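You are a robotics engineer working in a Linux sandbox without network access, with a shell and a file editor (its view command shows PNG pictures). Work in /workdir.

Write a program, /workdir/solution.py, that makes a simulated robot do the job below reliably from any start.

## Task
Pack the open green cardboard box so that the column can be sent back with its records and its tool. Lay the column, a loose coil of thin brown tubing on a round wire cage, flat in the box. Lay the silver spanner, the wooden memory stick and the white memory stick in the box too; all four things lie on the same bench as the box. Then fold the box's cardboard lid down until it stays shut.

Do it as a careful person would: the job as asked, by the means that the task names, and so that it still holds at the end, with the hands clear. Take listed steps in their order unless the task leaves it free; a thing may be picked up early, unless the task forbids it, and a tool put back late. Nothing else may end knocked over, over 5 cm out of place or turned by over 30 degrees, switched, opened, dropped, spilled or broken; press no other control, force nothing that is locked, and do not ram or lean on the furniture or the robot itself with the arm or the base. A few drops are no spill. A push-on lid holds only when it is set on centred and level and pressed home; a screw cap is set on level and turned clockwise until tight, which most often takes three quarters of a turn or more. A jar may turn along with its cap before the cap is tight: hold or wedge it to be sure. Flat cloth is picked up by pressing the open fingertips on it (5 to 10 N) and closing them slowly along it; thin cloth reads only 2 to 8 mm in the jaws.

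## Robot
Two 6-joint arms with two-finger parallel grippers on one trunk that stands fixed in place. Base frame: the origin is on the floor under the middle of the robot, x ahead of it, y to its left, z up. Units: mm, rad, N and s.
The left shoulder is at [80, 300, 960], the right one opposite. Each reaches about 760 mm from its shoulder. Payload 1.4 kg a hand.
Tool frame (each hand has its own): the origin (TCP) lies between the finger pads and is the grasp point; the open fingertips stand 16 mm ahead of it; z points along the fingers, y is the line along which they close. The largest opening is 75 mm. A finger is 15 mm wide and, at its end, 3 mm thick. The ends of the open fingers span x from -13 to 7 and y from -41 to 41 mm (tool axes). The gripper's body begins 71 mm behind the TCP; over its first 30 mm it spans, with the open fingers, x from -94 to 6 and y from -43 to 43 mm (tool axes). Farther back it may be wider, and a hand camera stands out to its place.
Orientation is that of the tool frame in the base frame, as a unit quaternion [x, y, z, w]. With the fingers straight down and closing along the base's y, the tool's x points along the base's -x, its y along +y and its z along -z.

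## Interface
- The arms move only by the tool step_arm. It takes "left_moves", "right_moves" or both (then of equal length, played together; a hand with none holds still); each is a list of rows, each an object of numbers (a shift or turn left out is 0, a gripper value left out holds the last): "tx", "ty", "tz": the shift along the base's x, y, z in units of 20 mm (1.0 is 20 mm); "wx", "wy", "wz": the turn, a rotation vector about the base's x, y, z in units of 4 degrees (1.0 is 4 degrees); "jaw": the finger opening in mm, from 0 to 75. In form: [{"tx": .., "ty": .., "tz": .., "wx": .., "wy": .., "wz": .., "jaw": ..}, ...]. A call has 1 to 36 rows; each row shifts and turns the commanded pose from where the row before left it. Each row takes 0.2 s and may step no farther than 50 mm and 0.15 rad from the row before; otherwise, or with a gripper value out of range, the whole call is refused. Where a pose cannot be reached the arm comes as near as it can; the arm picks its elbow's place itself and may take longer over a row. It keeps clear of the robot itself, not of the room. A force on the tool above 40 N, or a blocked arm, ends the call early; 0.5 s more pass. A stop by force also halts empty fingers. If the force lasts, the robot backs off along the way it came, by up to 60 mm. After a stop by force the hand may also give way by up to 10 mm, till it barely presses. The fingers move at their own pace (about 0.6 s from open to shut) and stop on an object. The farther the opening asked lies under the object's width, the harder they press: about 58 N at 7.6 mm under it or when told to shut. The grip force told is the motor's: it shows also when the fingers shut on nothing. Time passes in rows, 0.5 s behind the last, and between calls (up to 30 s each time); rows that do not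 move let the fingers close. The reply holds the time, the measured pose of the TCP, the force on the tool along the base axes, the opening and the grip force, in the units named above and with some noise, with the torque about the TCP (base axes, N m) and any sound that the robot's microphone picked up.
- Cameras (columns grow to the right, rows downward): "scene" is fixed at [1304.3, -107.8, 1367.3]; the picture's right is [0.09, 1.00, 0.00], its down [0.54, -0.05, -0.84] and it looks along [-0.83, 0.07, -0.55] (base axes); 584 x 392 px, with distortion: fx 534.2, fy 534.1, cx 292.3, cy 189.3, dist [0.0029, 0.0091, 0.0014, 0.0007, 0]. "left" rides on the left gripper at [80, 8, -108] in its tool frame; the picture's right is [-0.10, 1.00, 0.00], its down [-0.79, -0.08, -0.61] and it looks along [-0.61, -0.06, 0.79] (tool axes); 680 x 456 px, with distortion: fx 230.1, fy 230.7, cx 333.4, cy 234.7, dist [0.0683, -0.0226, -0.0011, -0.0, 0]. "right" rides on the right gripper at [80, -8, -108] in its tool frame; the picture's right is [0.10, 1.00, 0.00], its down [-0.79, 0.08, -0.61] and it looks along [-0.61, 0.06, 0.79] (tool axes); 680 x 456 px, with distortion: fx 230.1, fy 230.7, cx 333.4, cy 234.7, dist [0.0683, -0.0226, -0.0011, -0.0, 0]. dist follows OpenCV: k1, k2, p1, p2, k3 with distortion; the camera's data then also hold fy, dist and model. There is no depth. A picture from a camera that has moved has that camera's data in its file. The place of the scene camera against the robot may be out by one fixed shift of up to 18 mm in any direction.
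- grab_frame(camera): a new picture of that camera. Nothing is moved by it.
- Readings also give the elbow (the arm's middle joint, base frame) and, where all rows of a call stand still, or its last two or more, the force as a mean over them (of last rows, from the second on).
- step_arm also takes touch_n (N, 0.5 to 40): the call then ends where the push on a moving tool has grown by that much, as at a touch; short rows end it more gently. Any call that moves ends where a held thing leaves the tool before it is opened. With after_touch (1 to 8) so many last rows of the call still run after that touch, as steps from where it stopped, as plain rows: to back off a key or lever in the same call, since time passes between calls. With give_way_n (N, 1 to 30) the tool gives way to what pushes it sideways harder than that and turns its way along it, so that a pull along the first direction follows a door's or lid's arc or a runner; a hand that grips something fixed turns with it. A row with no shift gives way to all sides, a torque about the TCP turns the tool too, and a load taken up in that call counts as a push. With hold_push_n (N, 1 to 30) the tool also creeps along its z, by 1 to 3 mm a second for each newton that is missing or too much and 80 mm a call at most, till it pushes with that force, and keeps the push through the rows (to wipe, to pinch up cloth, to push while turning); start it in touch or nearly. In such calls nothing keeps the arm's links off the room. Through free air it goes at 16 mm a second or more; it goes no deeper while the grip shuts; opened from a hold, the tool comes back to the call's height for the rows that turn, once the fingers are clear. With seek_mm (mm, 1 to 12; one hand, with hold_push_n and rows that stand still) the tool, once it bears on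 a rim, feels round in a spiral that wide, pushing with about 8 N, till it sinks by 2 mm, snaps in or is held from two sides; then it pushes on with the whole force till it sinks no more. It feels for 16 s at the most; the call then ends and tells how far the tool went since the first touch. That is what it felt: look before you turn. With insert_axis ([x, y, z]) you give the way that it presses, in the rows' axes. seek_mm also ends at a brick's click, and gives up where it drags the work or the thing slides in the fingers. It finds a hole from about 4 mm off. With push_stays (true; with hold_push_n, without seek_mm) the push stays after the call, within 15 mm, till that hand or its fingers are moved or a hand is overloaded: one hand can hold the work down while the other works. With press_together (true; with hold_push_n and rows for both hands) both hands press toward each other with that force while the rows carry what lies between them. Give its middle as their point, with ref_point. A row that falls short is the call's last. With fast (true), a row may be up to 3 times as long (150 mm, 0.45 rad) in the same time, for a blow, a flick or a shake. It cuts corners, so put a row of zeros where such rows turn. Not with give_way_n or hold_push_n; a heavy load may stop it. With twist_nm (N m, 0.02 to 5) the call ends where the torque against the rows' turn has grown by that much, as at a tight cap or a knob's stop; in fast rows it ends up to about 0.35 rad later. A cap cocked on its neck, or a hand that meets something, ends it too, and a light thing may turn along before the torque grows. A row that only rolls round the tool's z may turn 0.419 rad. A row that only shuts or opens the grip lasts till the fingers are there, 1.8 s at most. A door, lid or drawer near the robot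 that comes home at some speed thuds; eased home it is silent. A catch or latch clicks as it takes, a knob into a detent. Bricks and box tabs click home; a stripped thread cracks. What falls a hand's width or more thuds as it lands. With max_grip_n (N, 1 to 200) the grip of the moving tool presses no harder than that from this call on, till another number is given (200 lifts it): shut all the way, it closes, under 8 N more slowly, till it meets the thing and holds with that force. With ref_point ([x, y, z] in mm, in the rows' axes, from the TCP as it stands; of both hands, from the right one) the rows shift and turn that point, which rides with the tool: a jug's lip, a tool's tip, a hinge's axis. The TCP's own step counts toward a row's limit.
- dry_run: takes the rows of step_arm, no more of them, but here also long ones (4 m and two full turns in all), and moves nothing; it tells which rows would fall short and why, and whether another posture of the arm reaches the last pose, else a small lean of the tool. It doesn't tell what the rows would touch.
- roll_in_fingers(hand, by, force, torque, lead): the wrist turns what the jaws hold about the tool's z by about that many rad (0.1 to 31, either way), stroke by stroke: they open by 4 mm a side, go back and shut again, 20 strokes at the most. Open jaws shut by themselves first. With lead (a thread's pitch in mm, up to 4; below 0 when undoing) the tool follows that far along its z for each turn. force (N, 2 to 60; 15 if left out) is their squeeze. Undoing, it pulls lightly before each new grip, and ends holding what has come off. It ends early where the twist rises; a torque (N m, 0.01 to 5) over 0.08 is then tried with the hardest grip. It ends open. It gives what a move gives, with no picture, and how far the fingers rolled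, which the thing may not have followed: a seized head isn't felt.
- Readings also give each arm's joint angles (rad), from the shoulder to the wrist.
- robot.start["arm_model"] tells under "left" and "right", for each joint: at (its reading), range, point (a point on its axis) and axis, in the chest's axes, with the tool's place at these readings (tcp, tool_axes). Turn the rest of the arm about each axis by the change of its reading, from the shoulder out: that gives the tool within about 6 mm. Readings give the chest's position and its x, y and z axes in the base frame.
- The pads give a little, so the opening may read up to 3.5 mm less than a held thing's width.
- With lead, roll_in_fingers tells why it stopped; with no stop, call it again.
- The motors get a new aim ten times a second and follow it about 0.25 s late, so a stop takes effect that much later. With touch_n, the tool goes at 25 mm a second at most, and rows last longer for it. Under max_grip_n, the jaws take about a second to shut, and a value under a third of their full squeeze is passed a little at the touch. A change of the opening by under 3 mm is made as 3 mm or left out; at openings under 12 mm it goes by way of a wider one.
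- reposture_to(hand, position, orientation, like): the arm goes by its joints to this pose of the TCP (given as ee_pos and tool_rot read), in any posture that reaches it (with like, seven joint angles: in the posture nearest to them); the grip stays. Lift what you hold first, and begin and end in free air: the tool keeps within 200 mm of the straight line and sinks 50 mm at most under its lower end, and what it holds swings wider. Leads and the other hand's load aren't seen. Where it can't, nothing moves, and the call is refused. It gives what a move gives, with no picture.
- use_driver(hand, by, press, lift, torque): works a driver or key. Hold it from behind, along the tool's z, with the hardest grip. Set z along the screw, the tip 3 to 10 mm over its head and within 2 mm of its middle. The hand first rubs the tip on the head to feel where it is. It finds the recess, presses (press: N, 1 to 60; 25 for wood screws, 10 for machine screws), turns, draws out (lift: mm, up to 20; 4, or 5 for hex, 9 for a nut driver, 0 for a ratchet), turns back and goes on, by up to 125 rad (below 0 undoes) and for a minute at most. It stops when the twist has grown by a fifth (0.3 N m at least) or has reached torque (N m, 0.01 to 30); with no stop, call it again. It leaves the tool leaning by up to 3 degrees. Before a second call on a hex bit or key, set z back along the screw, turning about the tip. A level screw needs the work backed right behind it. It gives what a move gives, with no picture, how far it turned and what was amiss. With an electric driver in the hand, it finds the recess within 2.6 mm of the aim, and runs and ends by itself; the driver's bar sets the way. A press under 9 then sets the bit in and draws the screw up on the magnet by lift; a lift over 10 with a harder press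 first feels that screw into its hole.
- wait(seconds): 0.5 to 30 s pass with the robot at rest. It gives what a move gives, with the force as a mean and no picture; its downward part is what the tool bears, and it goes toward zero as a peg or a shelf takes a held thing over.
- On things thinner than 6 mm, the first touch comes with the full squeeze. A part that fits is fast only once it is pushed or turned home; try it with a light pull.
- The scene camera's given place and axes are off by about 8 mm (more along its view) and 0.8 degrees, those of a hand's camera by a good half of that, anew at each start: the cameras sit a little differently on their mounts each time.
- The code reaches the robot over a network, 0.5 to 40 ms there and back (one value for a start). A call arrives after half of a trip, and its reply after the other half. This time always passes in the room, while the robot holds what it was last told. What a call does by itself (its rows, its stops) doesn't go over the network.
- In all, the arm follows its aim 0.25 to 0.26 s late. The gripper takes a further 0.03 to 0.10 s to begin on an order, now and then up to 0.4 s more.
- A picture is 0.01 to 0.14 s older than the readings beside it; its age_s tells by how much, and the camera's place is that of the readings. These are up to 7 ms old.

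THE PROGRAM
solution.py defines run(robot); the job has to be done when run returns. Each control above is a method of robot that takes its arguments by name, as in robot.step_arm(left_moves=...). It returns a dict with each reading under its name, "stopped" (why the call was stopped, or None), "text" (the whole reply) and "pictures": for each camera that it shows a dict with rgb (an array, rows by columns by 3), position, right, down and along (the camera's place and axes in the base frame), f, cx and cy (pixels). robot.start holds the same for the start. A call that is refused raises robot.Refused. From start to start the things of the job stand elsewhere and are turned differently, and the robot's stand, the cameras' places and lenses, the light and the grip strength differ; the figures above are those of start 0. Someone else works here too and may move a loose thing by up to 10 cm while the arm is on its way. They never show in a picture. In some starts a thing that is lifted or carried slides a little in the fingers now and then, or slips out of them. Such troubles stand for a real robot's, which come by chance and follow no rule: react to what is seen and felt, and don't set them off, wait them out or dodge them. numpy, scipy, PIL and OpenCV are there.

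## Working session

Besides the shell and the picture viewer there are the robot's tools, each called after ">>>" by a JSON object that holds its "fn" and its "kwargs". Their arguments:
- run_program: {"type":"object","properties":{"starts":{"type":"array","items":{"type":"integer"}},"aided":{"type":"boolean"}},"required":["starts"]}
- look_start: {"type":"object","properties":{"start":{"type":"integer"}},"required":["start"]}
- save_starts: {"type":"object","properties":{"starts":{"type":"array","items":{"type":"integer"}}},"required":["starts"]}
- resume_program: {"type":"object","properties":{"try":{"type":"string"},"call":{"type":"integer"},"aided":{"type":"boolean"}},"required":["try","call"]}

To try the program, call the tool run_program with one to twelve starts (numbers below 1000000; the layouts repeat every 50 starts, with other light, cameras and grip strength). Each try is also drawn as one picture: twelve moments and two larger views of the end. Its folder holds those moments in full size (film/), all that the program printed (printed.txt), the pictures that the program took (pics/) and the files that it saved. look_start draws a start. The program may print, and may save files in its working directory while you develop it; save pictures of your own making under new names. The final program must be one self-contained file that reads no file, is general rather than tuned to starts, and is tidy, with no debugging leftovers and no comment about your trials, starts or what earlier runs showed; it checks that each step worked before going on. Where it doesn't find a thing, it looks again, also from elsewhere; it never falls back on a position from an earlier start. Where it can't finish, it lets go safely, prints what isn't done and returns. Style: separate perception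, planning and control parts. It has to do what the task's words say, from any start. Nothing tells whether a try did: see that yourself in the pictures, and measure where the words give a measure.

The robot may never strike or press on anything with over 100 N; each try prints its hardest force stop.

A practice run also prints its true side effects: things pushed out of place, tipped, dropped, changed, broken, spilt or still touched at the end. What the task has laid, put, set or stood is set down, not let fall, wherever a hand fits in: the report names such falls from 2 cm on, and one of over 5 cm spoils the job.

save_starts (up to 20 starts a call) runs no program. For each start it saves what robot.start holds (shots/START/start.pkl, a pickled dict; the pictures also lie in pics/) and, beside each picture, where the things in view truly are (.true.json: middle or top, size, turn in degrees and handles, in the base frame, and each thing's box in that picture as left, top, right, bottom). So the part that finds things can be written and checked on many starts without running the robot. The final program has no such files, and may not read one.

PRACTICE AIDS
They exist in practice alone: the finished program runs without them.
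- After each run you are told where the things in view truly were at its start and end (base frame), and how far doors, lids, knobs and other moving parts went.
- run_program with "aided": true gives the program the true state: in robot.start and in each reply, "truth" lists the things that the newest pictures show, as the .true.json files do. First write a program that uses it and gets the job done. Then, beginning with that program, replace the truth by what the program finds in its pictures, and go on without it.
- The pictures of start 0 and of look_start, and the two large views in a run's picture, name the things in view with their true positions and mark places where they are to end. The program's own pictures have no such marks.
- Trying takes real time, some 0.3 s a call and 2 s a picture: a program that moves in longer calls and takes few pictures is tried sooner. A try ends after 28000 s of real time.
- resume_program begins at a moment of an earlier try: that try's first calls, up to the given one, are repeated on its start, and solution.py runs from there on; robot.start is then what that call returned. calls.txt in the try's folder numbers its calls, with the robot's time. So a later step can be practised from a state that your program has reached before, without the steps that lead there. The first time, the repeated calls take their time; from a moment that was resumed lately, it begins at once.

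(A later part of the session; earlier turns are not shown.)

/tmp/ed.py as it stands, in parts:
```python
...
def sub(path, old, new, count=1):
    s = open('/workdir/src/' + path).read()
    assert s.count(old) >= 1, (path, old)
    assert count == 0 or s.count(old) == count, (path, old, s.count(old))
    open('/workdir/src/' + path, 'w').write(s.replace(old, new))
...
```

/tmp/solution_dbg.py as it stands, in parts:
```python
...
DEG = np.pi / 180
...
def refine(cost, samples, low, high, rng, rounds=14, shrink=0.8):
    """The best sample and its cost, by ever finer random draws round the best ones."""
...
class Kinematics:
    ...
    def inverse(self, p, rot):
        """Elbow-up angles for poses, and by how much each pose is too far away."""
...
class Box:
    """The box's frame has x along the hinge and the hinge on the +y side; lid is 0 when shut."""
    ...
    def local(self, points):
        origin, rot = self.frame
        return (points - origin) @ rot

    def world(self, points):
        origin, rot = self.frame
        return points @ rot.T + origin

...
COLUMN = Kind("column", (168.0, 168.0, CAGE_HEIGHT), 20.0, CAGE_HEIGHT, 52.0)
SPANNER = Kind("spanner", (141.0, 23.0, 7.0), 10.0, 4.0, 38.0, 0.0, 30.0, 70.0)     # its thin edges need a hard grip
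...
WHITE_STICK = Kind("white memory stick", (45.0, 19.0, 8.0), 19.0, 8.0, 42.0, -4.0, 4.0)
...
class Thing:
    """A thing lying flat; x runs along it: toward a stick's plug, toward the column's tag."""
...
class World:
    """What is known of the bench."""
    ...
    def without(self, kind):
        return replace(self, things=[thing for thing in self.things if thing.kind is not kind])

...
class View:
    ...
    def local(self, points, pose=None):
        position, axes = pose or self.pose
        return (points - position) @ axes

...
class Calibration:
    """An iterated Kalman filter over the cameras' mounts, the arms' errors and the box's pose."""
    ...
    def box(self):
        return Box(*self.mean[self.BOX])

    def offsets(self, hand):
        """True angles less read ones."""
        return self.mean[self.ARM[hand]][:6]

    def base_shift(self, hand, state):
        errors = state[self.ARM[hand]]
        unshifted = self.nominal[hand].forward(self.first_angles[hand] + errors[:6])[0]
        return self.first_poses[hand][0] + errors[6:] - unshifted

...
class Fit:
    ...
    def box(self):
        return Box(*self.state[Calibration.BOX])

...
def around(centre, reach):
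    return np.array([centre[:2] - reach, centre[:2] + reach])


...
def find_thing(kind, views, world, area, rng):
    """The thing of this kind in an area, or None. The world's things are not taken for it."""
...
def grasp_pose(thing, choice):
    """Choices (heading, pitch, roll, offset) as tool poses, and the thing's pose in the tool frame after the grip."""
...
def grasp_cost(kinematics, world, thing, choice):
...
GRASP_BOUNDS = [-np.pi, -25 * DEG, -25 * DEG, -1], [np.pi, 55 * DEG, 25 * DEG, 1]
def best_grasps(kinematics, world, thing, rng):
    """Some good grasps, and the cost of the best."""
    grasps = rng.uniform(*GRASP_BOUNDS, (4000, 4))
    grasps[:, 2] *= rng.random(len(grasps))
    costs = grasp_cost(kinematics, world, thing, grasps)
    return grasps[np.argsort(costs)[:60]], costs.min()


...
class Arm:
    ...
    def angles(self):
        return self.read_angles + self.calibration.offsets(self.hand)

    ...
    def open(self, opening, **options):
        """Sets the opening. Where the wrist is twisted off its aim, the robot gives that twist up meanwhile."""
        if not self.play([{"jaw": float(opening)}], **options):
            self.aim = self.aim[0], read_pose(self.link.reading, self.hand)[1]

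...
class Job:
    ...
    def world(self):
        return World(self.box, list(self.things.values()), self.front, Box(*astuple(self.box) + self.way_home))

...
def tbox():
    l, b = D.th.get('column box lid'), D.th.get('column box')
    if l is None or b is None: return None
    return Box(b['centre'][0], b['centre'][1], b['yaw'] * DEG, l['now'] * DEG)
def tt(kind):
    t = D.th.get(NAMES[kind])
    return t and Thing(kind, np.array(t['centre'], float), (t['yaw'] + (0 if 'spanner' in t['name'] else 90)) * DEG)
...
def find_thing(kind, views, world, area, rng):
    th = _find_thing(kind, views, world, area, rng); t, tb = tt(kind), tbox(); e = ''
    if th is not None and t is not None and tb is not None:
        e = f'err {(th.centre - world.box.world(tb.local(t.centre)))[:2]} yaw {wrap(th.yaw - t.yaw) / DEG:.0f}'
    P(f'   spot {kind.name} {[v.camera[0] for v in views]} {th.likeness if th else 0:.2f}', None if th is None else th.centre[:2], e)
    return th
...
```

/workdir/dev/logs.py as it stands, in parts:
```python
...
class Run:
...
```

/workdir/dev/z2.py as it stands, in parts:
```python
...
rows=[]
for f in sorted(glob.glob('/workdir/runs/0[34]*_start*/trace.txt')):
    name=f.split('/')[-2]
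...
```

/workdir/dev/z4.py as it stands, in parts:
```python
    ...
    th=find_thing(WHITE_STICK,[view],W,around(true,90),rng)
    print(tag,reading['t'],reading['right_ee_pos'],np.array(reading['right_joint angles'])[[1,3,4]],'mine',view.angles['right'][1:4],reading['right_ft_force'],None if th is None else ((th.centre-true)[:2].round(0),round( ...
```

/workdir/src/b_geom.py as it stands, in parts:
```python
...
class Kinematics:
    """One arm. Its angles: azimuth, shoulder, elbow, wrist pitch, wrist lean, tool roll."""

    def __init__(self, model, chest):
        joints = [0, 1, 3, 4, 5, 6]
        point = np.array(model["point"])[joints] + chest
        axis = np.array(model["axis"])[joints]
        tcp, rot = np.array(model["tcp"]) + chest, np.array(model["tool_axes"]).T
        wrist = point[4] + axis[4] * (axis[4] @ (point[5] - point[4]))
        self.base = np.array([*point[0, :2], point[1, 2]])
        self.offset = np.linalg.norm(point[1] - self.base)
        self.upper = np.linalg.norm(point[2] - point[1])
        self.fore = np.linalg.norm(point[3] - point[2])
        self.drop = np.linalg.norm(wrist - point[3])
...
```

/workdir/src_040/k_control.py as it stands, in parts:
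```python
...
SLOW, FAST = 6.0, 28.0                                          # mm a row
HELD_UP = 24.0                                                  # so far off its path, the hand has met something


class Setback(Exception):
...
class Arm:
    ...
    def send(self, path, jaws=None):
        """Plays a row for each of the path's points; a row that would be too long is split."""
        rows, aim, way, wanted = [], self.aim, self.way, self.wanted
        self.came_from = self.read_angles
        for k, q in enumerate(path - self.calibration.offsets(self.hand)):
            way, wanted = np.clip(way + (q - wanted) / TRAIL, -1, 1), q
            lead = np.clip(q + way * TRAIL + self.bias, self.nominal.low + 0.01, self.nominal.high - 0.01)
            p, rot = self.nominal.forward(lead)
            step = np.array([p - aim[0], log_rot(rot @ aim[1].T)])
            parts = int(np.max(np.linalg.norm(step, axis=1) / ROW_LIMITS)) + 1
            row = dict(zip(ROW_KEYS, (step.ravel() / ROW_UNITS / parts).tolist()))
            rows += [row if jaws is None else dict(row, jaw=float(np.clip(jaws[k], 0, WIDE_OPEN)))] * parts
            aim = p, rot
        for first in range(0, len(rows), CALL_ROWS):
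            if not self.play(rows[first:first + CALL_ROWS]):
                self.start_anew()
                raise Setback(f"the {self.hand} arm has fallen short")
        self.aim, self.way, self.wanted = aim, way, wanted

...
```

```bash
cd /workdir/dev; cat > z5.py <<'E'
from logs import *
import re,os
np.set_printoptions(precision=2,suppress=True,linewidth=200)
allq=[]
for f in sorted(glob.glob('/workdir/runs/0[34]*_start*/trace.txt')):
    name=f.split('/')[-2]
    if name<'035' or not os.path.exists(f.replace('trace.txt','log.pkl')): continue
    log,start=pickle.load(open(f.replace('trace.txt','log.pkl'),'rb'))
    hand=None
    for l in open(f):
        m=re.search(r'\] (pick|lay|slide_leg) (left|right)',l)
        if m: hand=m.group(2);what=l.split(']',1)[1].strip()[:30]
        m=re.search(r"p(\d+)\]\s+(SETBACK (.*)|is_there)",l)
        if not m or hand is None: continue
        n=int(m.group(1));cam,pic,reading,th,mean,cov,loads,things=log[n-1]
        e=reading[hand+'_joint angles'][3]-0.235;off=mean[Calibration.ARM[hand]][3]/DEG
        if m.group(3): print(name,n,what,'|',m.group(3)[:60],'| elbow %.2f off %.1f'%(e,off))
        else: allq.append(e)
print(np.histogram(allq,[0,.3,.4,.5,.6,.7,.8,1,1.5,3]))
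E
OMP_NUM_THREADS=1 python z5.py; cat ../src/i_stage.py ../src/h_lid.py; grep -n "\.low\|\.room\|room" ../src/*.py | cut -c1-170
```

```text
035_start139 32 lay right | the right arm was stopped in row 5 (right hand): the held th | elbow 1.19 off -2.6
035_start139 35 lay right | the spanner has slipped out | elbow 1.13 off -2.6
036_start150 65 lay right | the lid has not come along | elbow 1.46 off -0.8
036_start150 69 lay right | the lid has not come along | elbow 1.97 off -0.6
036_start150 73 lay right | the lid has not come along | elbow 1.74 off -0.5
036_start150 77 lay right | the lid has not come along | elbow 2.02 off -0.5
036_start150 81 lay right | the lid has not come along | elbow 1.63 off -0.5
036_start150 85 lay right | the lid has not come along | elbow 2.14 off -0.5
036_start153 39 slide_leg right [493.    7.4   | the right arm is held up | elbow 2.52 off -1.5
036_start162 71 pick left white memory stick N | the white memory stick is not where it was seen | elbow 0.43 off 1.8
038_start168 82 slide_leg left [ 580.   102.4  | the lid stands ajar | elbow 1.46 off -0.4
038_start168 84 slide_leg left [ 580.   102.4  | the lid stands ajar | elbow 1.46 off -0.4
038_start168 86 slide_leg left [ 580.   102.4  | the lid stands ajar | elbow 1.46 off -0.4
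038_start168 88 slide_leg left [ 580.   102.4  | the lid stands ajar | elbow 1.46 off -0.4
038_start168 90 slide_leg left [ 580.   102.4  | the lid stands ajar | elbow 1.46 off -0.4
038_start168 92 slide_leg left [ 580.   102.4  | the lid stands ajar | elbow 1.46 off -0.4
038_start303 31 pick right spanner None | the right arm was stopped in row 3 (right hand): the held th | elbow 0.45 off -0.8
039_start179 34 lay right | the right arm was stopped in row 4 (right hand): the held th | elbow 0.65 off 0.6
040_start158 36 pick right spanner None | the fingers have missed the spanner | elbow 0.47 off 6.2
040_start182 35 lay right | the right arm was stopped in row 1 (right hand): the held th | elbow 1.39 off -6.3
040_start185 40 pick right spanner None | the right arm was stopped in row 3 (right hand): the held th | elbow 0.56 off -4.3
040_start185 53 pick right spanner None | the right arm was stopped in row 3 (right hand): the held th | elbow 0.55 off -4.5
040_start186 47 lay right | the right arm was stopped in row 4 (right hand): the held th | elbow 0.46 off -3.3
040_start189 23 pick right column (0.5, 1) | the fingers have not got a good hold of the column | elbow 0.52 off -2.5
043_start107 68 lay right | the right arm is held up | elbow 0.66 off -0.9
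043_start139 31 pick right spanner None | the right arm was stopped in row 1 (right hand): the held th | elbow 0.67 off -2.9
043_start182 34 pick right spanner None | the fingers have missed the spanner | elbow 1.34 off -6.3
043_start232 60 pick right white memory stick  | the fingers have missed the white memory stick | elbow 0.49 off -5.5
043_start232 71 pick right white memory stick  | a place is out of the right arm's reach | elbow 0.43 off -5.6
043_start232 71 pick right white memory stick  | the right arm was stopped in row 16 (right hand): the arm wa | elbow 0.43 off -5.6
043_start232 83 pick right white memory stick  | the right arm is held up | elbow 0.72 off -5.6
043_start232 90 pick right white memory stick  | the fingers have missed the white memory stick | elbow 0.35 off -5.6
043_start232 97 pick right white memory stick  | the right arm is held up | elbow 0.18 off -5.7
043_start232 107 lay right | the right arm is held up | elbow 0.46 off -5.3
043_start232 107 lay right | the right arm has fallen short | elbow 0.46 off -5.3
043_start232 107 lay right | a place is out of the right arm's reach | elbow 0.46 off -5.3
043_start232 107 lay right | the right arm is held up | elbow 0.46 off -5.3
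(array([ 0,  2, 63, 30, 13, 17, 30, 84, 88]), array([0. , 0.3, 0.4, 0.5, 0.6, 0.7, 0.8, 1. , 1.5, 3. ]))
# ======================================================================================
# Planning: where the box has to stand, and how to slide it there
# ======================================================================================

SLIDE_OPENING = 56.0
FIRM_STAND = 105.0                      # how far behind the bench's edge the box's centre is to stay
HAND_ROOM = 50.0                        # what a hand needs between a thing and the box
HANDY_X = 500.0                         # here the arms reach best into the box
TURNS = np.array([0, 20, -20, 35, -35, 55, -55, 75, -75, 100, -100]) * DEG


def between(first, last, share):
    return Box(*(a + share * (b - a) for a, b in zip(astuple(first), astuple(last))))


def wall_pose(box, choice):
    """Choices (wall, place along it, flip, pitch) as tool poses with the top of a wall between the fingers."""
    wall, place, flip, pitch = np.moveaxis(choice, -1, 0)
    wall, half = np.round(wall), BOX_HALF - CARD / 2
    x, y = np.where(wall, wall, place) * half[0], np.where(wall, place, -1) * half[1]
    heading = box.yaw + np.pi / 2 * wall + np.pi * (flip < 0)
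    return box.world(np.stack([x, y, 0 * x + RIM_Z - 10], -1)), tool_rotation(heading, pitch)


def plan_slide(kinematics, world, goal, rng):
    """A grip on a wall or on the lid (a pose in the box's frame) by which to slide the box to the goal; its cost."""
    boxes = [between(world.box, replace(goal, lid=world.box.lid), share) for share in np.linspace(0, 1, 4)]

    def best(pose_of, low, high):
        def cost(choice):
            steps = [(World(box, [], world.front), pose_of(box, choice), SLIDE_OPENING, 20, 20) for box in boxes]
            return steps_cost(kinematics, steps, (steps[0][1][0][:, 2] - RIM_Z + 10) / 25)

        choice, least = refine(cost, rng.uniform(low, high, (1500, len(low))), low, high, rng, rounds=6)
        return chained(inverted(world.box.frame), pose_of(world.box, choice)), least

    return min(best(wall_pose, [-1.49, -0.85, -1, -25 * DEG], [1.49, 0.85, 1, 65 * DEG]),
               best(lid_pose, [-1, 18, -np.pi, -1, 0, 0], [1, 18, np.pi, 1, 0, 0]), key=lambda pair: pair[1])


def plan_legs(arms, world, goal, rng, halvings=2):
    """Slides (hand, grip, place) that bring the box to the goal, and their cost; a hard one is split in two."""
    plans = {hand: plan_slide(kinematics, world, goal, rng) for hand, kinematics in arms.items()}
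    hand = min(plans, key=lambda each: plans[each][1])
    legs, cost = [(hand, plans[hand][0], goal)], plans[hand][1]
    if cost > 10 and halvings and abs(goal.yaw - world.box.yaw) > 25 * DEG:
        midway = between(world.box, replace(goal, lid=world.box.lid), 0.5)
        first, first_cost = plan_legs(arms, world, midway, rng, halvings - 1)
        second, second_cost = plan_legs(arms, replace(world, box=midway), goal, rng, halvings - 1)
        if first_cost + second_cost + 5 < cost:
            return first + second, first_cost + second_cost + 5
    return legs, cost


def free_place(world, wanted, kind):
    """The place nearest to the wanted one to which the box can slide freely, leaving room to take a thing; or None."""
    edge = np.linspace(-1, 1, 13)
    rim = np.vstack([corners(edge, (-1, 1), [0]), corners((-1, 1), edge, [0])]) * [*BOX_HALF, 1] + (BENCH_Z + 3) * UP
    shares = np.linspace(0, 1, 15)
    shifts = corners(np.arange(-150, 61, 10), np.arange(-120, 121, 10), [0])
    swept = np.array([between(world.box, wanted, share).world(rim) for share in shares])
    swept = swept + shifts[:, None, None] * shares[:, None, None]
    blocked = swept[..., 0].max((1, 2)) > max(world.front + WORK_DEPTH - 20, swept[0, 0, :, 0].max() + 3)
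    blocked |= wanted.x + shifts[:, 0] < min(world.front + FIRM_STAND, world.box.x)
    for thing in world.things:
        if not world.box.holds(thing.centre):
            gaps = thing_distance(thing, swept).min(2)
            blocked |= gaps.min(1) < min(16, gaps[0, 0] - 3)
            blocked |= gaps[:, -1] < (HAND_ROOM if thing.kind is kind else min(HAND_ROOM, gaps[0, 0]))
    free = shifts[~blocked]
    if not len(free):
        return None
    x, y, _ = free[np.argmin(np.linalg.norm(free, axis=1))]
    return replace(wanted, x=wanted.x + x, y=wanted.y + y)


def stands(world, kind):
    """Ways in which the box could stand, each with the effort of getting it so and back; the least first."""
    box, home, side = world.box, world.home, np.sign(world.thing(kind).centre[1])
    places = [(box, 0)]
    for x, y in ((box.x - 20, box.y), (max(HANDY_X, world.front + FIRM_STAND), 40 * side)):
        for place in filter(None, (free_place(world, Box(x, y, box.yaw + angle, box.lid), kind) for angle in TURNS)):
            turns, shift = abs(place.yaw - box.yaw), np.hypot(place.x - box.x, place.y - box.y)
            if turns > 0 or shift > 25:
                turns_back = abs(place.yaw - home.yaw) - abs(box.yaw - home.yaw)
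                places.append((place, 6 + (turns + turns_back) / (25 * DEG) + shift / 60))
    wide = [(replace(place, lid=LID_WIDE), effort + 4) for place, effort in places if box.lid < LID_WIDE - 8 * DEG]
    return sorted(places + wide, key=lambda pair: pair[1])


def slide_cost(arms, world, goal, rng):
    if astuple(goal)[:3] == astuple(world.box)[:3]:
        return 0
    return plan_legs(arms, replace(world, box=replace(world.box, lid=goal.lid)), goal, rng)[1]


@dataclass
class Stage:
    box: Box
    hand: str
    slot: tuple
    cost: float


def plan_stage(arms, world, kind, slots, rng):
    """The best stand of the box, hand and slot for laying a thing; slots maps each to a cost that it brings later."""
    alone = replace(world.without(kind), box=replace(world.box, x=world.box.x + 2000))
    reach = {hand: best_grasps(kinematics, alone, world.thing(kind), rng)[1] for hand, kinematics in arms.items()}
    hands = [hand for hand in arms if reach[hand] < min(reach.values()) + 8]
    best = Stage(world.box, hands[0], next(iter(slots)), np.inf)
    for box, effort in stands(world, kind):
        for hand in hands:
            for slot, later in slots.items():
                if effort + later + reach[hand] + 5 < best.cost:
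                    cost = effort + later + plan_transfer(arms[hand], world.with_box(box), kind, rng, slot).cost
                    if cost < best.cost:
                        stage = Stage(box, hand, slot, cost + 0.5 * slide_cost(arms, world, box, rng))
                        best = min(best, stage, key=lambda each: each.cost)
    return best


def column_slots(arms, world, rng):
    """Both ends of the box as slots for the column, each with the cost of laying the spanner beside it."""
    slots, spanner = dict.fromkeys(((-1, -0.5), (0.5, 1)), 0), world.thing(SPANNER)
    if spanner is not None and not world.box.holds(spanner.centre):
        for slot in slots:
            along = np.mean(slot) * (BOX_HALF[0] - CAGE_OUTER)
            centre = world.box.world(np.array([along, 0, FLOOR_Z + CAGE_HEIGHT / 2]))
            later = replace(world, things=[*world.without(COLUMN).things, Thing(COLUMN, centre)])
            slots[slot] = plan_stage(arms, later, SPANNER, {None: 0}, rng).cost
    return {slot: cost - min(slots.values()) for slot, cost in slots.items()}


# ======================================================================================
# Planning: how to handle the lid
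# ======================================================================================

LID_WIDE, LID_LET_GO = 98 * DEG, 6 * DEG
LID_APPROACH = 50.0
ACROSS_LID = np.array([[0, 0, 1], [1, 0, 0], [0, 1, 0]], float)     # the tool closes along the lid's normal


def lid_pose(box, choice):
    """Choices (place round the edge, inset, spin, flip, tilt, twist) as tool poses with the lid between the fingers."""
    place, inset, spin, flip, tilt, twist = np.moveaxis(choice, -1, 0)
    x = np.clip(place * 3, -1, 1) * (BOX_HALF[0] - inset)
    y = LID_LENGTH - inset - np.maximum(np.abs(place) * 3 - 1, 0) * 75
    origin, lid = box.lid_frame()
    rot = lid @ turn(2, spin) @ ACROSS_LID @ turn(2, np.pi * (flip < 0)) @ turn(0, tilt) @ turn(2, twist)
    return np.stack([x, y, 0 * x], -1) @ lid.T + origin - 4 * rot[..., 2], rot


def backed_off(pose, by=LID_APPROACH):
    return pose[0] - by * pose[1][..., 2], pose[1]


def lid_gaps(kinematics, world, q, jaw):
    """The fingers' least gap to the lid, the fingers' to all else, and that of the rest of the arm."""
    count = 2 * len(FINGER_BALLS)
    centres, radii = arm_balls(kinematics, q, hand_balls(jaw))
    to_lid = lid_distance(world.box, centres) - radii
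    to_rest = np.minimum(world_gaps(world, centres, radii, lid=False), centres[..., 2] - BENCH_Z - radii)
    return to_lid[:, :count].min(1), to_rest[:, :count].min(1), np.minimum(to_lid, to_rest)[:, count:].min(1)


def steps_cost(kinematics, steps, cost, budget=90):
    """Adds the worst cost over steps (world, pose, opening, gap wanted between fingers and lid, and all else)."""
    solved = [kinematics.solve(*pose) for _, pose, *_ in steps]
    q, room = (np.array(part) for part in zip(*solved))
    cost = cost + shortfall(room.min(0), 0.25) + 40 * np.maximum(np.abs(np.diff(q, axis=0)).max((0, 2)) - 0.6, 0)
    worth = cost < budget
    worst = np.zeros(worth.sum())
    for (world, _, jaw, lid_gap, other_gap), angles in zip(steps, q):
        to_lid, to_rest, arm = lid_gaps(kinematics, world, angles[worth], np.broadcast_to(jaw, cost.shape)[worth])
        here = shortfall(to_rest, other_gap) + shortfall(arm, 25)
        worst = np.maximum(worst, here + (shortfall(to_lid, lid_gap) if lid_gap else 0))
    cost[worth] += worst
    cost[~worth] += 200
    return cost


def lid_inset(box, points):
    """How far inside the lid's side edges and free edge points are."""
    origin, rot = box.lid_frame()
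    local = (points - origin) @ rot
    return np.minimum(BOX_HALF[0] - np.abs(local[..., 0]), LID_LENGTH - local[..., 1])


def swing_steps(box, angle, choice, count):
    """Choices as steps (box, pose, opening) of a swing of the lid.

    A choice is the flip, then (place, inset, spin, tilt, twist, opening) at the start and the same at the end."""
    steps = []
    for share in np.linspace(0, 1, count):
        now = choice[..., 1:7] + share * (choice[..., 7:] - choice[..., 1:7])
        there = replace(box, lid=box.lid + share * (angle - box.lid))
        pose = lid_pose(there, np.concatenate([now[..., :3], choice[..., :1], now[..., 3:5]], -1))
        steps.append((there, pose, now[..., 5]))
    return steps


def plan_swing(kinematics, world, angle, rng):
    """How the open fingers, one on either side of the lid, can lead it to an angle; and the cost of that."""
    def cost(choice):
        folds = swing_steps(world.box, angle, choice, 6)
        hold = np.min([lid_inset(box, p + 12 * rot[..., 2] + side * jaw[:, None] * rot[..., 1])
                       for box, (p, rot), jaw in folds for side in (0.5, -0.5)], 0)
        out = -np.max([lid_inset(box, backed_off(pose, LID_APPROACH - FINGER_TIP)[0])
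                       for box, pose, _ in (folds[0], folds[-1])], 0)
        steps = [(replace(world, box=box), pose, jaw, 5, 5) for box, pose, jaw in folds]
        first, last = steps[0], steps[-1]
        steps = [(first[0], backed_off(first[1]), first[2], 8, 10), *steps,
                 (last[0], backed_off(last[1]), last[2], 5, 5)]
        wander, play = 30 * (choice[:, 1] - choice[:, 7]) ** 2, choice[:, 6] / 30 + choice[:, 12] / 10
        return steps_cost(kinematics, steps, shortfall(hold, 18) + shortfall(out, 5) + wander + play)

    low, high = [-1, 10, -4, -0.9, -0.9, 14], [1, 35, 1, 0.9, 0.9, WIDE_OPEN]
    low, high = np.r_[-1, low, low], np.r_[1, high, high]
    samples = rng.uniform(low, high, (20000, 13))
    samples[:, 7] = np.clip(samples[:, 1] + rng.normal(size=len(samples)) * 0.1, -1, 1)
    for spin, place in ((3, 1), (9, 7)):
        inward = -np.pi / 2 * (1 + np.clip(samples[:, place] * 3, -1, 1))
        samples[:, spin] = inward + rng.normal(size=len(samples)) * 0.6
    samples[:, [4, 5, 10, 11]] *= rng.random((len(samples), 1))
    return refine(cost, np.clip(samples, low, high), low, high, rng, rounds=22, shrink=0.88)


../src/b_geom.py:113:        self.low, self.high = np.sort(now[:, None] + sign[:, None] * travel, axis=1).T
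../src/b_geom.py:114:        self.low[2] = 0.2               # the elbow is never stretched straight
../src/b_geom.py:153:        """Angles for poses, and their room: the least angle to a joint's limit (below 0: out of reach)."""
../src/b_geom.py:155:        return q, self.room(q) - beyond / 100
../src/b_geom.py:157:    def room(self, q):
../src/b_geom.py:158:        return np.minimum(q - self.low, self.high - q).min(-1)
../src/c_view.py:204:    due = (slant > 0.25) | (hit & (np.abs(shift) < 1))      # seen at a grazing angle, the card may mirror the room
../src/c_view.py:273:# The finger's two edges that its camera sees against the room; y counts from the pad.
../src/d1_track.py:42:        true.low, true.high = true.low + self.offsets(hand), true.high + self.offsets(hand)
../src/d2_things.py:117:        self.low, self.box, self.height = area[0], world.box, height
../src/d2_things.py:161:        pixels = ((world - self.low) / self.STEP)[..., ::-1].astype(np.float32)
../src/f_path.py:20:    low = np.maximum(kin.low + 0.05, np.minimum(start, goal) - [0.5, 0.9, 0.6, 1.2, 1.0, 1.5])
../src/f_path.py:51:        if grow(own, np.clip(target, kin.low + 0.05, kin.high - 0.05))[0] and grow(other, own[0][-1])[1]:
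../src/f_path.py:63:        return 40 * (near ** 6).sum(-1) ** 0.5 + 300 * np.maximum(0.25 - kin.room(q), 0) ** 2
../src/f_path.py:75:            moved[1:-1] = np.clip(trial[1:-1] + step / JOINT_REACH, kin.low + 0.03, kin.high - 0.03)
../src/f_path.py:99:        """Whether angles keep the margin; toward an end that has less room, less will do."""
../src/g_grasp.py:27:    q, room = kinematics.solve(*poses)
../src/g_grasp.py:28:    cost = shortfall(room.min(0), 0.25)
../src/g_grasp.py:69:    """Wider for a skew grasp, and narrower on the box's floor, where there is little room."""
../src/g_grasp.py:115:    cost += shortfall(gaps.min(1), 14) + np.maximum(gaps.mean(1) - 14, 0) / 20       # packed close, things leave room
../src/h_lid.py:36:    q, room = (np.array(part) for part in zip(*solved))
../src/h_lid.py:37:    cost = cost + shortfall(room.min(0), 0.25) + 40 * np.maximum(np.abs(np.diff(q, axis=0)).max((0, 2)) - 0.6, 0)
../src/i_stage.py:56:    """The place nearest to the wanted one to which the box can slide freely, leaving room to take a thing; or None."""
../src/j_look.py:26:    low, high = kin.low + 0.2, kin.high - 0.2
../src/k_control.py:99:            lead = np.clip(q + way * TRAIL + self.bias, self.nominal.low + 0.01, self.nominal.high - 0.01)
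../src/k_control.py:149:        path, room = self.kinematics.solve(p + shares * (pose[0] - p), exp_rot(shares * log_rot(pose[1] @ rot.T)) @ rot)
../src/k_control.py:150:        if room.min() < -0.03:
../src/m_job.py:185:        """Brings an arm to joint angles, or with halt to the last roomy place before them; jaw is set on the way."""
../src/m_job.py:194:            roomy = (gaps >= min(gaps.max(), 28)) & (arm.kinematics.forward(path)[0][:, 2] > RIM_Z - 10)
../src/m_job.py:195:            path, gaps = (values[:np.flatnonzero(roomy).max(initial=0) + 1] for values in (path, gaps))
../src/m_job.py:202:        goal, room = self.arms[hand].kinematics.solve(*pose)
../src/m_job.py:203:        if room < -0.02:
```

```bash
cd /workdir; grep -n "spot spanner \['r'\]" runs/040_start158/trace.txt runs/038_start303/trace.txt runs/039_start177/trace.txt | cut -c1-170; cat > solution.py <<'E'
import time, pickle, numpy as np
def run(robot):
    log = []
    def shot(tag, r):
        p = robot.grab_frame(camera='right')['pictures']['right']
        log.append((tag, p, {k: v for k, v in r.items() if k not in ('pictures', 'text', 'truth')}))
    r = robot.wait(seconds=1.5); shot('start', r)
    r = robot.step_arm(right_moves=[{'tx': -1.0}] * 3); shot('now', r); shot('late', robot.wait(seconds=1.5))
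    for k in range(12):
        r = robot.step_arm(right_moves=[{'tx': 0.5}]); shot('now', r); shot('late', robot.wait(seconds=1.5))
        if r['right_joint angles'][3] < 0.62: break
    for k in range(3):
        r = robot.step_arm(right_moves=[{'tx': -0.5}]); shot('now', r); shot('late', robot.wait(seconds=1.5))
    pickle.dump(log, open('exp.pkl', 'wb'))
E
```

```text
runs/040_start158/trace.txt:73:[  150 c90 p34]    spot spanner ['r'] 0.85 [ 688.1 -236. ] err [ 8.5 -1.1] yaw 2
runs/040_start158/trace.txt:93:[  179 c113 p41]    spot spanner ['r'] 0.89 [ 727.  -193.7] err [-1.3  0.9] yaw 1
runs/040_start158/trace.txt:99:[  190 c116 p43]    spot spanner ['r'] 0.89 [ 736.1 -194. ] err [7.  0.6] yaw 1
runs/040_start158/trace.txt:122:[  230 c152 p50]    spot spanner ['r'] 0.68 [555.6  85.6] err [-2.  -6.7] yaw 1
runs/038_start303/trace.txt:66:[  110 c65 p29]    spot spanner ['r'] 0.85 [ 604.9 -424.1] err [-3.7 -3.5] yaw 1
runs/038_start303/trace.txt:92:[  140 c88 p36]    spot spanner ['r'] 0.86 [ 602.1 -426.3] err [-3.4 -3.4] yaw 1
runs/038_start303/trace.txt:113:[  184 c121 p43]    spot spanner ['r'] 0.68 [454.7 -33.2] err [-2.2  3.1] yaw 0
runs/039_start177/trace.txt:66:[  111 c71 p29]    spot spanner ['r'] 0.57 [ 624.2 -291.9] err [18.9 -1.5] yaw -178
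runs/039_start177/trace.txt:87:[  152 c107 p36]    spot spanner ['r'] 0.84 [503.1 -19.3] err [0.8 2.5] yaw 2
```

>>> {"fn": "resume_program", "kwargs": {"try": "039_start177", "call": 71, "aided": true}}

```text
start 177: the program ran to its end; ended at 143 s after 46 calls; force stops 1, the hardest at 40 N; side effects: none; picture: runs/048_start177/film.png
truly, at the start (base frame, mm): capillary column middle [523.0, 351.0, 767.0], turned 104.0 degrees; column box top [536.0, 55.0, 753.0], turned -86.0 degrees; wooden memory stick middle [438.0, -283.0, 755.0], turned 148.0 degrees; white memory stick middle [459.0, -417.0, 754.0], turned -104.0 degrees; 10 mm spanner middle [605.0, -298.0, 753.0], turned -12.0 degrees; column box lid middle [625.0, 61.0, 955.0], turned to 79.9 degrees (shut 0.0, open 100.0); column box middle [536.0, 55.0, 799.0], turned -86.0 degrees; headspace cap middle [805.0, -310.0, 821.0], turned -90.0 degrees; headspace vial middle [805.0, -310.0, 787.0], turned -90.0 degrees; vial cap middle [804.0, -250.0, 782.0], turned -90.0 degrees; headspace cap middle [813.0, -362.0, 821.0], turned -90.0 degrees; headspace cap middle [805.0, -414.0, 821.0], turned -90.0 degrees; headspace vial middle [813.0, -362.0, 787.0], turned -90.0 degrees; vial cap middle [804.0, -193.0, 782.0], turned -90.0 degrees; headspace vial middle [805.0, -414.0, 787.0], turned -90.0 degrees; vial cap middle [804.0, -150.0, 782.0], turned -90.0 degrees
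truly, at the end (base frame, mm): capillary column middle [523.0, 98.0, 771.0], turned 54.0 degrees; column box top [536.0, 55.0, 753.0], turned -86.0 degrees; wooden memory stick middle [438.0, -283.0, 755.0], turned 148.0 degrees; white memory stick middle [459.0, -417.0, 754.0], turned -104.0 degrees; 10 mm spanner middle [605.0, -298.0, 753.0], turned -12.0 degrees; column box lid middle [624.0, 61.0, 955.0], turned to 79.9 degrees (shut 0.0, open 100.0); headspace cap middle [805.0, -310.0, 821.0], turned -90.0 degrees; headspace vial middle [805.0, -310.0, 787.0], turned -90.0 degrees; vial cap middle [804.0, -250.0, 782.0], turned -90.0 degrees; sample vial middle [804.0, -250.0, 768.0], turned -90.0 degrees; headspace cap middle [813.0, -362.0, 821.0], turned -90.0 degrees; headspace vial middle [813.0, -362.0, 787.0], turned -90.0 degrees; vial cap middle [804.0, -193.0, 782.0], turned -90.0 degrees; headspace cap middle [805.0, -414.0, 821.0], turned -90.0 degrees; headspace vial middle [805.0, -414.0, 787.0], turned -90.0 degrees; vial cap middle [804.0, -150.0, 782.0], turned -90.0 degrees
truly, parts that move: column box lid turns from 0 (shut) to 100 (open) degrees: 79.9 at the start, 79.9 to 79.9 on the way, 79.9 at the end
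```

>>> {"fn": "resume_program", "kwargs": {"try": "038_start303", "call": 65, "aided": true}}

```text
start 303: the program ran to its end; ended at 143 s after 46 calls; force stops 0; side effects: none; picture: runs/049_start303/film.png
truly, at the start (base frame, mm): capillary column middle [441.0, 377.0, 767.0], turned -100.0 degrees; column box top [508.0, 13.0, 753.0], turned -120.0 degrees; wooden memory stick middle [557.0, -227.0, 755.0], turned -156.0 degrees; white memory stick middle [489.0, -310.0, 754.0], turned 34.0 degrees; 10 mm spanner middle [603.0, -422.0, 753.0], turned 16.0 degrees; column box lid middle [585.0, -31.0, 955.0], turned to 79.9 degrees (shut 0.0, open 100.0); column box middle [508.0, 13.0, 799.0], turned -120.0 degrees; headspace cap middle [805.0, -260.0, 821.0], turned -90.0 degrees; headspace cap middle [805.0, -364.0, 821.0], turned -90.0 degrees; headspace cap middle [813.0, -312.0, 821.0], turned -90.0 degrees; headspace vial middle [805.0, -260.0, 787.0], turned -90.0 degrees; headspace vial middle [805.0, -364.0, 787.0], turned -90.0 degrees; headspace vial middle [813.0, -312.0, 787.0], turned -90.0 degrees; vial cap middle [804.0, -200.0, 782.0], turned -90.0 degrees; vial cap middle [804.0, -143.0, 782.0], turned -90.0 degrees
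truly, at the end (base frame, mm): capillary column middle [527.0, 57.0, 771.0], turned -142.0 degrees; column box top [508.0, 13.0, 753.0], turned -120.0 degrees; wooden memory stick middle [557.0, -227.0, 755.0], turned -156.0 degrees; white memory stick middle [489.0, -310.0, 754.0], turned 34.0 degrees; 10 mm spanner middle [603.0, -422.0, 753.0], turned 16.0 degrees; column box lid middle [585.0, -31.0, 955.0], turned to 79.9 degrees (shut 0.0, open 100.0); headspace cap middle [805.0, -364.0, 821.0], turned -90.0 degrees; headspace vial middle [805.0, -364.0, 787.0], turned -90.0 degrees; lab beaker middle [815.0, -450.0, 797.0], turned -90.0 degrees; headspace cap middle [813.0, -312.0, 821.0], turned -90.0 degrees; headspace vial middle [813.0, -312.0, 787.0], turned -90.0 degrees; headspace cap middle [805.0, -260.0, 821.0], turned -90.0 degrees; headspace vial middle [805.0, -260.0, 787.0], turned -90.0 degrees; watch glass middle [815.0, -555.0, 755.0], turned -90.0 degrees; vial cap middle [804.0, -200.0, 782.0], turned -90.0 degrees; vortex switch middle [887.0, -330.0, 788.0], turned to -10.0 degrees (shut -10.0, open 10.0)
truly, parts that move: column box lid turns from 0 (shut) to 100 (open) degrees: 79.9 at the start, 79.9 to 79.9 on the way, 79.9 at the end; vortex switch turns from -10 (shut) to 10 (open) degrees: -10 at the start, -10 to -10 on the way, -10 at the end
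```

```bash
cd /workdir; cp /tmp/solution_dbg.py solution.py; cd dev; cat > z4.py <<'E'
from logs import *
np.set_printoptions(precision=2,suppress=True,linewidth=200)
r=Run(sys.argv[2]);v=r.view(int(sys.argv[3]));E=r.E;K=SPANNER
log=pickle.load(open('/workdir/runs/%s/exp.pkl'%sys.argv[1],'rb'))
rng=np.random.default_rng(0)
t=tt(r.th,K);tb=tbox(r.th);true=E.box.world(tb.local(t.centre))
W=World(E.box,[],340,E.box)
print('off',E.calibration.offsets('right')/DEG,'shift',E.calibration.base_shift('right',E.calibration.mean))
for tag,p,reading in log:
    view=E.view('right',p,reading,{})
    th=find_thing(K,[view],W,around(true,130),rng)
    print(tag,reading['t'],reading['right_ee_pos'],'elbow %.2f'%view.angles['right'][2],reading['right_ft_force'],None if th is None else ((th.centre-true)[:2].round(0),round(float(th.likeness),2)))
E
OMP_NUM_THREADS=1 python z4.py 048_start177 039_start177 29; OMP_NUM_THREADS=1 python z4.py 049_start303 038_start303 29
```

```text
off [-0.02  0.13  0.26  4.45 -0.35 -0.63] shift [19.57  5.   -2.03]
start 113.1 [580.4, -294.6, 842.8] elbow 0.42 [-9.6, 0.1, -1.3] (array([ 2., -1.]), 0.76)
now 114.2 [517.9, -295.1, 834.9] elbow 1.03 [10.2, 1.0, -0.1] None
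late 116.2 [518.3, -295.2, 833.8] elbow 1.04 [7.4, -0.8, 0.7] (array([-4., -2.]), 0.78)
now 117.0 [530.3, -295.1, 844.1] elbow 0.98 [-10.7, 0.0, 0.0] (array([-5., -3.]), 0.83)
late 119.0 [530.4, -295.2, 844.2] elbow 0.98 [-7.2, -0.4, 0.7] (array([-5., -2.]), 0.82)
now 119.7 [540.1, -295.2, 842.1] elbow 0.89 [-10.4, 0.7, -0.7] (array([-3., -2.]), 0.79)
late 121.7 [540.3, -295.2, 842.3] elbow 0.89 [-7.3, 0.2, -0.4] (array([-3., -2.]), 0.8)
now 122.5 [551.2, -295.3, 843.7] elbow 0.79 [-10.8, -0.3, 0.2] (array([-3., -2.]), 0.78)
late 124.5 [551.3, -295.2, 843.9] elbow 0.79 [-6.8, -0.4, -0.4] (array([-3., -2.]), 0.78)
now 125.3 [560.4, -295.8, 842.6] elbow 0.70 [-13.5, -0.1, -0.7] (array([-2., -3.]), 0.77)
late 127.3 [560.8, -295.1, 843.4] elbow 0.70 [-7.3, -0.4, 1.0] (array([-2., -3.]), 0.75)
now 128.1 [570.3, -295.3, 841.8] elbow 0.57 [-13.9, -0.1, -1.6] (array([-0., -2.]), 0.75)
late 130.1 [570.7, -295.4, 842.2] elbow 0.57 [-9.5, -0.1, -1.4] (array([-1., -2.]), 0.76)
now 130.9 [579.0, -294.3, 841.8] elbow 0.43 [-17.6, -1.3, -1.3] (array([13., -2.]), 0.7)
late 132.9 [579.6, -295.1, 842.3] elbow 0.42 [-11.9, -0.1, -1.8] (array([ 2., -2.]), 0.75)
now 133.6 [594.0, -295.3, 846.5] elbow 0.13 [-8.2, -0.5, 0.4] (array([36., -3.]), 0.52)
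late 135.2 [583.3, -295.1, 802.8] elbow 0.26 [-9.1, -0.6, -4.5] None
now 135.9 [586.9, -295.2, 828.6] elbow 0.42 [11.7, -0.5, 1.2] (array([-12.,  -1.]), 0.66)
late 137.9 [584.2, -295.2, 819.4] elbow 0.42 [14.4, 1.1, -0.7] (array([ 5., -1.]), 0.7)
now 138.6 [576.7, -295.0, 827.8] elbow 0.58 [13.1, 0.5, 0.5] (array([-7., -1.]), 0.72)
late 140.7 [575.7, -294.9, 826.1] elbow 0.59 [9.8, 0.3, 0.4] (array([ 0., -1.]), 0.71)
now 141.4 [564.7, -295.0, 823.3] elbow 0.71 [10.5, -0.3, -0.2] (array([-1., -1.]), 0.68)
late 143.4 [564.6, -295.0, 823.1] elbow 0.71 [8.0, -0.2, -0.4] (array([-1., -1.]), 0.68)
off [ 0.14 -0.    0.45 -0.79 -1.19  0.24] shift [ 2.85 -6.73  1.4 ]
start 112.0 [575.2, -417.5, 854.1] elbow 0.40 [-5.2, 1.5, -0.5] (array([-3., -4.]), 0.85)
now 113.1 [516.1, -416.4, 845.3] elbow 1.02 [9.0, -2.3, -0.1] (array([-4., -5.]), 0.78)
late 115.2 [515.8, -416.4, 845.0] elbow 1.02 [6.2, -1.1, -0.8] (array([-4., -4.]), 0.77)
now 116.0 [525.3, -418.0, 854.3] elbow 0.97 [-10.4, 3.1, -1.0] (array([-7., -4.]), 0.84)
late 118.0 [525.6, -417.5, 853.3] elbow 0.96 [-6.5, 1.3, 0.8] (array([-5., -3.]), 0.83)
now 118.8 [535.0, -418.4, 853.6] elbow 0.88 [-12.2, 1.8, -1.3] (array([-5., -3.]), 0.82)
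late 120.8 [535.1, -418.5, 853.8] elbow 0.88 [-6.8, 1.7, -0.2] (array([-4., -3.]), 0.82)
now 121.5 [545.2, -419.2, 853.5] elbow 0.80 [-8.0, 1.3, -1.1] (array([-5., -3.]), 0.83)
late 123.6 [545.3, -419.2, 853.7] elbow 0.80 [-7.0, 1.1, -0.6] (array([-5., -3.]), 0.82)
now 124.3 [555.4, -419.3, 854.3] elbow 0.69 [-13.9, 2.2, -1.6] None
late 126.3 [555.8, -419.4, 854.2] elbow 0.68 [-7.6, 1.8, -0.6] None
now 127.1 [565.9, -418.8, 854.6] elbow 0.56 [-10.9, 2.5, 0.2] None
late 129.1 [566.0, -418.8, 854.7] elbow 0.56 [-6.2, 1.2, -0.2] None
now 129.8 [575.9, -419.6, 855.3] elbow 0.41 [-9.7, 1.2, -0.5] (array([-3., -4.]), 0.86)
late 131.9 [576.0, -419.5, 855.4] elbow 0.41 [-7.5, 1.6, -0.9] None
now 132.6 [587.6, -419.4, 858.8] elbow 0.14 [-3.4, 0.8, 0.9] None
late 134.6 [587.6, -419.1, 858.4] elbow 0.13 [-2.0, 0.1, 1.3] None
now 135.6 [570.9, -416.8, 837.9] elbow 0.41 [10.2, -3.4, -1.6] (array([ 1., -4.]), 0.7)
late 137.6 [571.2, -416.7, 838.9] elbow 0.41 [2.8, -0.3, -0.7] (array([-2., -3.]), 0.7)
now 138.3 [565.3, -416.5, 844.6] elbow 0.55 [12.1, -2.9, 0.1] (array([-3., -5.]), 0.75)
late 140.3 [565.1, -416.4, 844.4] elbow 0.55 [8.0, -2.2, 0.9] (array([-3., -4.]), 0.76)
now 141.1 [554.4, -414.9, 842.7] elbow 0.67 [9.9, -1.2, 0.5] (array([-3., -5.]), 0.74)
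late 143.1 [554.3, -415.0, 842.6] elbow 0.67 [6.7, -0.9, -0.6] (array([-3., -5.]), 0.74)
```

```bash
cd /workdir/dev; cat > z6.py <<'E'
from logs import *
np.set_printoptions(precision=1,suppress=True,linewidth=200)
r=Run('038_start303');r.view(29);kin0=r.E.calibration.nominal['right']
rng=np.random.default_rng(0)
box=Box(560,200,0,80*DEG)
for K in (SPANNER,WHITE_STICK,COLUMN):
  for d in (560,620,660,690,720,750):
    out=[]
    for low in (0.2,0.45):
        kin=copy(kin0);kin.low=kin.low.copy();kin.low[2]=low;row=[]
        for yaw in ((0,45,90) if K is not COLUMN else (0,180)):
            th=Thing(K,np.array([80+d,-300,750+K.size[2]/2]),yaw*DEG);W=World(box,[th],430,box)
            g,c=best_grasps(kin,W.without(K),th,rng)
            b,c=refine(lambda x:grasp_cost(kin,W.without(K),th,x),g,*GRASP_BOUNDS,rng)
            q=kin.inverse(*grasp_pose(th,b)[0])[0]
            row.append('%3.0f(e%.2f p%2.0f r%2.0f)'%(c,q[2],b[1]/DEG,b[2]/DEG))
        out.append(' '.join(row))
    print(K.name[:6],d,' | '.join(out))
E
OMP_NUM_THREADS=1 python z6.py; cat > z7.py <<'E'
import glob,json,numpy as np
D={}
for f in glob.glob('/workdir/shots/*/pics/*scene.true.json')+glob.glob('/workdir/shots/*/*scene.true.json'):
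    T=json.load(open(f));T=T if isinstance(T,list) else T.get('things',T)
    for t in T:
        if t['name'] in ('capillary column','10 mm spanner','wooden memory stick','white memory stick'):
            c=t.get('centre') or t.get('middle');D.setdefault(t['name'],set()).add((round(np.hypot(c[0]-80,abs(c[1])-300)),c[0],c[1]))
for k in D: print(k,len(D[k]),sorted(D[k])[-7:])
E
python z7.py
```

```text
spanne 560   1(e0.47 p23 r 0)   2(e0.48 p28 r-0)  11(e0.47 p42 r-1) |   2(e0.70 p27 r 0)   3(e0.70 p32 r-0)  15(e0.69 p45 r 1)
spanne 620   4(e0.45 p36 r-0)   7(e0.44 p43 r-0)  30(e0.42 p46 r-1) |   5(e0.69 p40 r-0)   9(e0.68 p45 r-1)  43(e0.62 p47 r-1)
spanne 660   7(e0.44 p45 r 0)  15(e0.43 p46 r-1)  74(e0.36 p50 r-1) |  11(e0.67 p46 r-0)  25(e0.64 p47 r-1) 212(e0.58 p55 r 1)
spanne 690  17(e0.41 p47 r 0)  41(e0.37 p50 r-1) 257(e0.26 p55 r-1) |  37(e0.57 p50 r 0)  71(e0.53 p52 r-1) 344(e0.31 p55 r-2)
spanne 720  86(e0.28 p54 r 2) 299(e0.19 p55 r-14) 532(e0.00 p55 r-2) | 249(e0.32 p55 r 1) 408(e0.30 p55 r-18) 759(e0.00 p55 r-2)
spanne 750 441(e0.00 p55 r-0) 533(e0.00 p55 r-1) 811(e0.00 p55 r 2) | 665(e0.00 p55 r 0) 779(e0.00 p55 r-1) 1108(e0.00 p55 r-2)
white  560   1(e0.47 p23 r-0)   2(e0.48 p27 r-1)   9(e0.46 p-24 r-3) |   2(e0.70 p27 r 0)   3(e0.70 p32 r-1)  14(e0.70 p45 r 2)
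white  620   4(e0.45 p36 r 0)   6(e0.44 p43 r-1)  28(e0.42 p46 r 4) |   5(e0.69 p41 r-0)   9(e0.68 p45 r-2)  40(e0.63 p47 r 4)
white  660   8(e0.42 p46 r 1)  18(e0.41 p47 r-4)  68(e0.37 p50 r 5) |  23(e0.60 p49 r-2)  36(e0.59 p49 r-5) 121(e0.59 p55 r 4)
white  690  51(e0.34 p52 r-7)  68(e0.33 p53 r-12) 248(e0.28 p55 r 7) |  90(e0.47 p53 r-13) 212(e0.46 p55 r-8) 317(e0.39 p55 r12)
white  720 365(e0.00 p55 r22) 372(e0.00 p55 r-25) 516(e0.00 p55 r11) | 518(e0.03 p55 r-25) 547(e0.00 p55 r-25) 730(e0.00 p55 r16)
white  750 576(e0.00 p55 r25) 588(e0.00 p55 r-25) 778(e0.00 p55 r17) | 816(e0.00 p55 r-25) 834(e0.00 p55 r-25) 1048(e0.00 p55 r24)
column 560   0(e0.63 p15 r 0)   0(e0.49 p20 r 0) |   0(e0.75 p18 r-0)   0(e0.71 p24 r 0)
column 620   1(e0.45 p32 r 0)   1(e0.45 p34 r 0) |   1(e0.70 p37 r-0)   1(e0.70 p39 r-0)
column 660   2(e0.45 p44 r 0)   2(e0.45 p45 r-0) |   5(e0.66 p48 r-1)   7(e0.64 p48 r 1)
column 690  18(e0.38 p50 r 3)  22(e0.37 p51 r 3) |  46(e0.53 p53 r-5)  52(e0.53 p53 r 5)
column 720 219(e0.27 p55 r-12) 232(e0.26 p55 r-12) | 283(e0.44 p55 r17) 301(e0.42 p55 r16)
column 750 481(e0.00 p55 r18) 500(e0.00 p55 r17) | 677(e0.00 p55 r-23) 702(e0.00 p55 r-21)
capillary column 40 [(526, 605.0, 337.0), (531, 606.0, 371.0), (534, 610.0, 363.0), (573, 635.0, 443.0), (581, 661.0, 278.0), (590, 664.0, 383.0), (627, 704.0, 359.0)]
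wooden memory stick 40 [(455, 508.0, -145.0), (455, 522.0, -194.0), (483, 557.0, -227.0), (490, 562.0, -213.0), (535, 595.0, -156.0), (566, 636.0, -196.0), (570, 647.0, -239.0)]
white memory stick 40 [(481, 559.0, -348.0), (498, 569.0, -394.0), (504, 575.0, -393.0), (505, 585.0, -320.0), (507, 579.0, -213.0), (546, 618.0, -396.0), (549, 629.0, -323.0)]
10 mm spanner 40 [(540, 578.0, -91.0), (545, 625.0, -307.0), (578, 656.0, -248.0), (597, 677.0, -301.0), (599, 677.0, -350.0), (601, 678.0, -236.0), (623, 695.0, -399.0)]
```

```bash
cd /workdir; python - <<'E'
import sys; sys.path.insert(0,'/workdir/dev')
from ed import *
sub('b_geom.py', '''wrist pitch, wrist lean, tool roll."""

''', '''wrist pitch, wrist lean, tool roll."""

    LOW_WEIGHT = np.array([1, 1, 0.47, 1, 1, 1])    # a nearly straight arm sways, so the elbow needs more room

''')
sub('b_geom.py', """        return np.minimum(q - self.low, self.high - q).min(-1)
""", """        return np.minimum((q - self.low) * self.LOW_WEIGHT, self.high - q).min(-1)

    def bounds(self, room):
        return self.low + room / self.LOW_WEIGHT, self.high - room
""")
sub('j_look.py', "low, high = kin.low + 0.2, kin.high - 0.2", "low, high = kin.bounds(0.22)")
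sub('k_control.py', """HELD_UP = 24.0                                                  # so far off its path, the hand has met something
""", """HELD_UP = 24.0                                                  # so far off its path, the hand has met something
STEADY_ELBOW, SWAY_ROWS = 0.62, 6                               # a straighter arm needs so many rows to come to rest
""")
sub('k_control.py', """            aim = p, rot
        for first""", """            aim = p, rot
        rows += [{"tx": 0.0}] * (SWAY_ROWS if wanted[2] < STEADY_ELBOW else 0)
        for first""")
E
dev/build.sh; python dev/lint.py; dev/build.sh dev/dbg.py; cd dev; sed -i 's/for low in (0.2,0.45)/for low in (0.2,)/' z6.py; OMP_NUM_THREADS=1 python z6.py; cat feas9.py | head -40
```

```text
used once: []
2338 lines; longest 120
spanne 560   2(e0.72 p27 r-0)   3(e0.71 p32 r-0)  15(e0.67 p45 r 1)
spanne 620   5(e0.70 p41 r 0)   9(e0.67 p45 r-0)  39(e0.51 p46 r-1)
spanne 660  11(e0.63 p45 r-0)  22(e0.55 p46 r-1)  93(e0.41 p53 r-1)
spanne 690  26(e0.46 p48 r 0)  52(e0.37 p50 r-1) 261(e0.21 p55 r-1)
spanne 720  91(e0.20 p54 r-1) 262(e0.00 p55 r-1) 454(e0.00 p55 r 1)
spanne 750 365(e0.00 p55 r-0) 447(e0.00 p55 r-1) 703(e0.00 p55 r 2)
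white  560   2(e0.72 p27 r-0)   3(e0.71 p32 r-1)  14(e0.67 p44 r 2)
white  620   5(e0.70 p41 r-0)   9(e0.67 p45 r-2)  36(e0.52 p46 r 4)
white  660  16(e0.50 p47 r 1)  27(e0.47 p48 r-4)  84(e0.41 p52 r 4)
white  690  61(e0.30 p52 r 6)  77(e0.29 p52 r-10) 254(e0.23 p55 r 6)
white  720 306(e0.00 p55 r-17) 316(e0.00 p55 r-25) 441(e0.00 p55 r 9)
white  750 492(e0.00 p55 r25) 502(e0.00 p55 r-25) 677(e0.00 p55 r15)
column 560   0(e0.77 p20 r-0)   0(e0.74 p25 r-0)
column 620   1(e0.72 p38 r 0)   2(e0.72 p39 r-0)
column 660   4(e0.62 p47 r-1)   6(e0.59 p47 r 1)
column 690  29(e0.38 p51 r 4)  33(e0.37 p51 r 3)
column 720 223(e0.20 p55 r-11) 235(e0.20 p55 r-11)
column 750 410(e0.00 p55 r-16) 427(e0.00 p55 r-15)
# how far do carry paths lead beyond the bench's edge?
from feas import *
from multiprocessing import Pool
BY={k.name:k for k in KINDS}
def job(s):
    d=start(s);K=kins(d);rng=np.random.default_rng(0);W=pickle.load(open(f'/tmp/world{s}.pkl','rb'));_,T=true_world(truth(s));out=f'{s}: '
    for k in KINDS:
        box,things,front,home=W[k.name]
        w=World(box,[Thing(BY[n],c,y) for n,c,y in things if n!=k.name]+[T[k]],front,home)
        h='left' if k is COLUMN and T[k].centre[1]>0 else 'right'
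        tr=plan_transfer(K[h],w,k,rng);pose,hold=grasp_pose(T[k],tr.grasp);load=Load(k,hold,pose,tr.lay,None)
        o=OTHER[h];oq=K[o].inverse(np.array([340.0,450*SIDES[o],970]),tool_rotation(-0.35*SIDES[o],0.25))[0]
        body=Body(K[h],w.without(k),k.grip_width,load.balls,arm_balls(K[o],oq,WHOLE_HAND))
        p=plan_path(body,K[h].inverse(*hover(pose))[0],K[h].inverse(*hover(lay_pose(box,k,hold,tr.lay)[0]))[0],rng)
        if p is None: out+=' none |';continue
        p=resample(p,5);c=chained(K[h].forward(p),hold)[0];off=(c[:,0]<front+10)&~box.holds(c)
        out+=f' {k.name[:4]} from {c[0,0]-front:.0f} min {c[~box.holds(c),0].min()-front:.0f} max {c[:,0].max()-front:.0f} off {off.mean():.2f} top {c[:,2].max()-750:.0f} inbox {box.holds(c).mean():.2f}|'
    return out
with Pool(2) as p:
    for o in p.imap(job,range(40)): print(o,flush=True)
```

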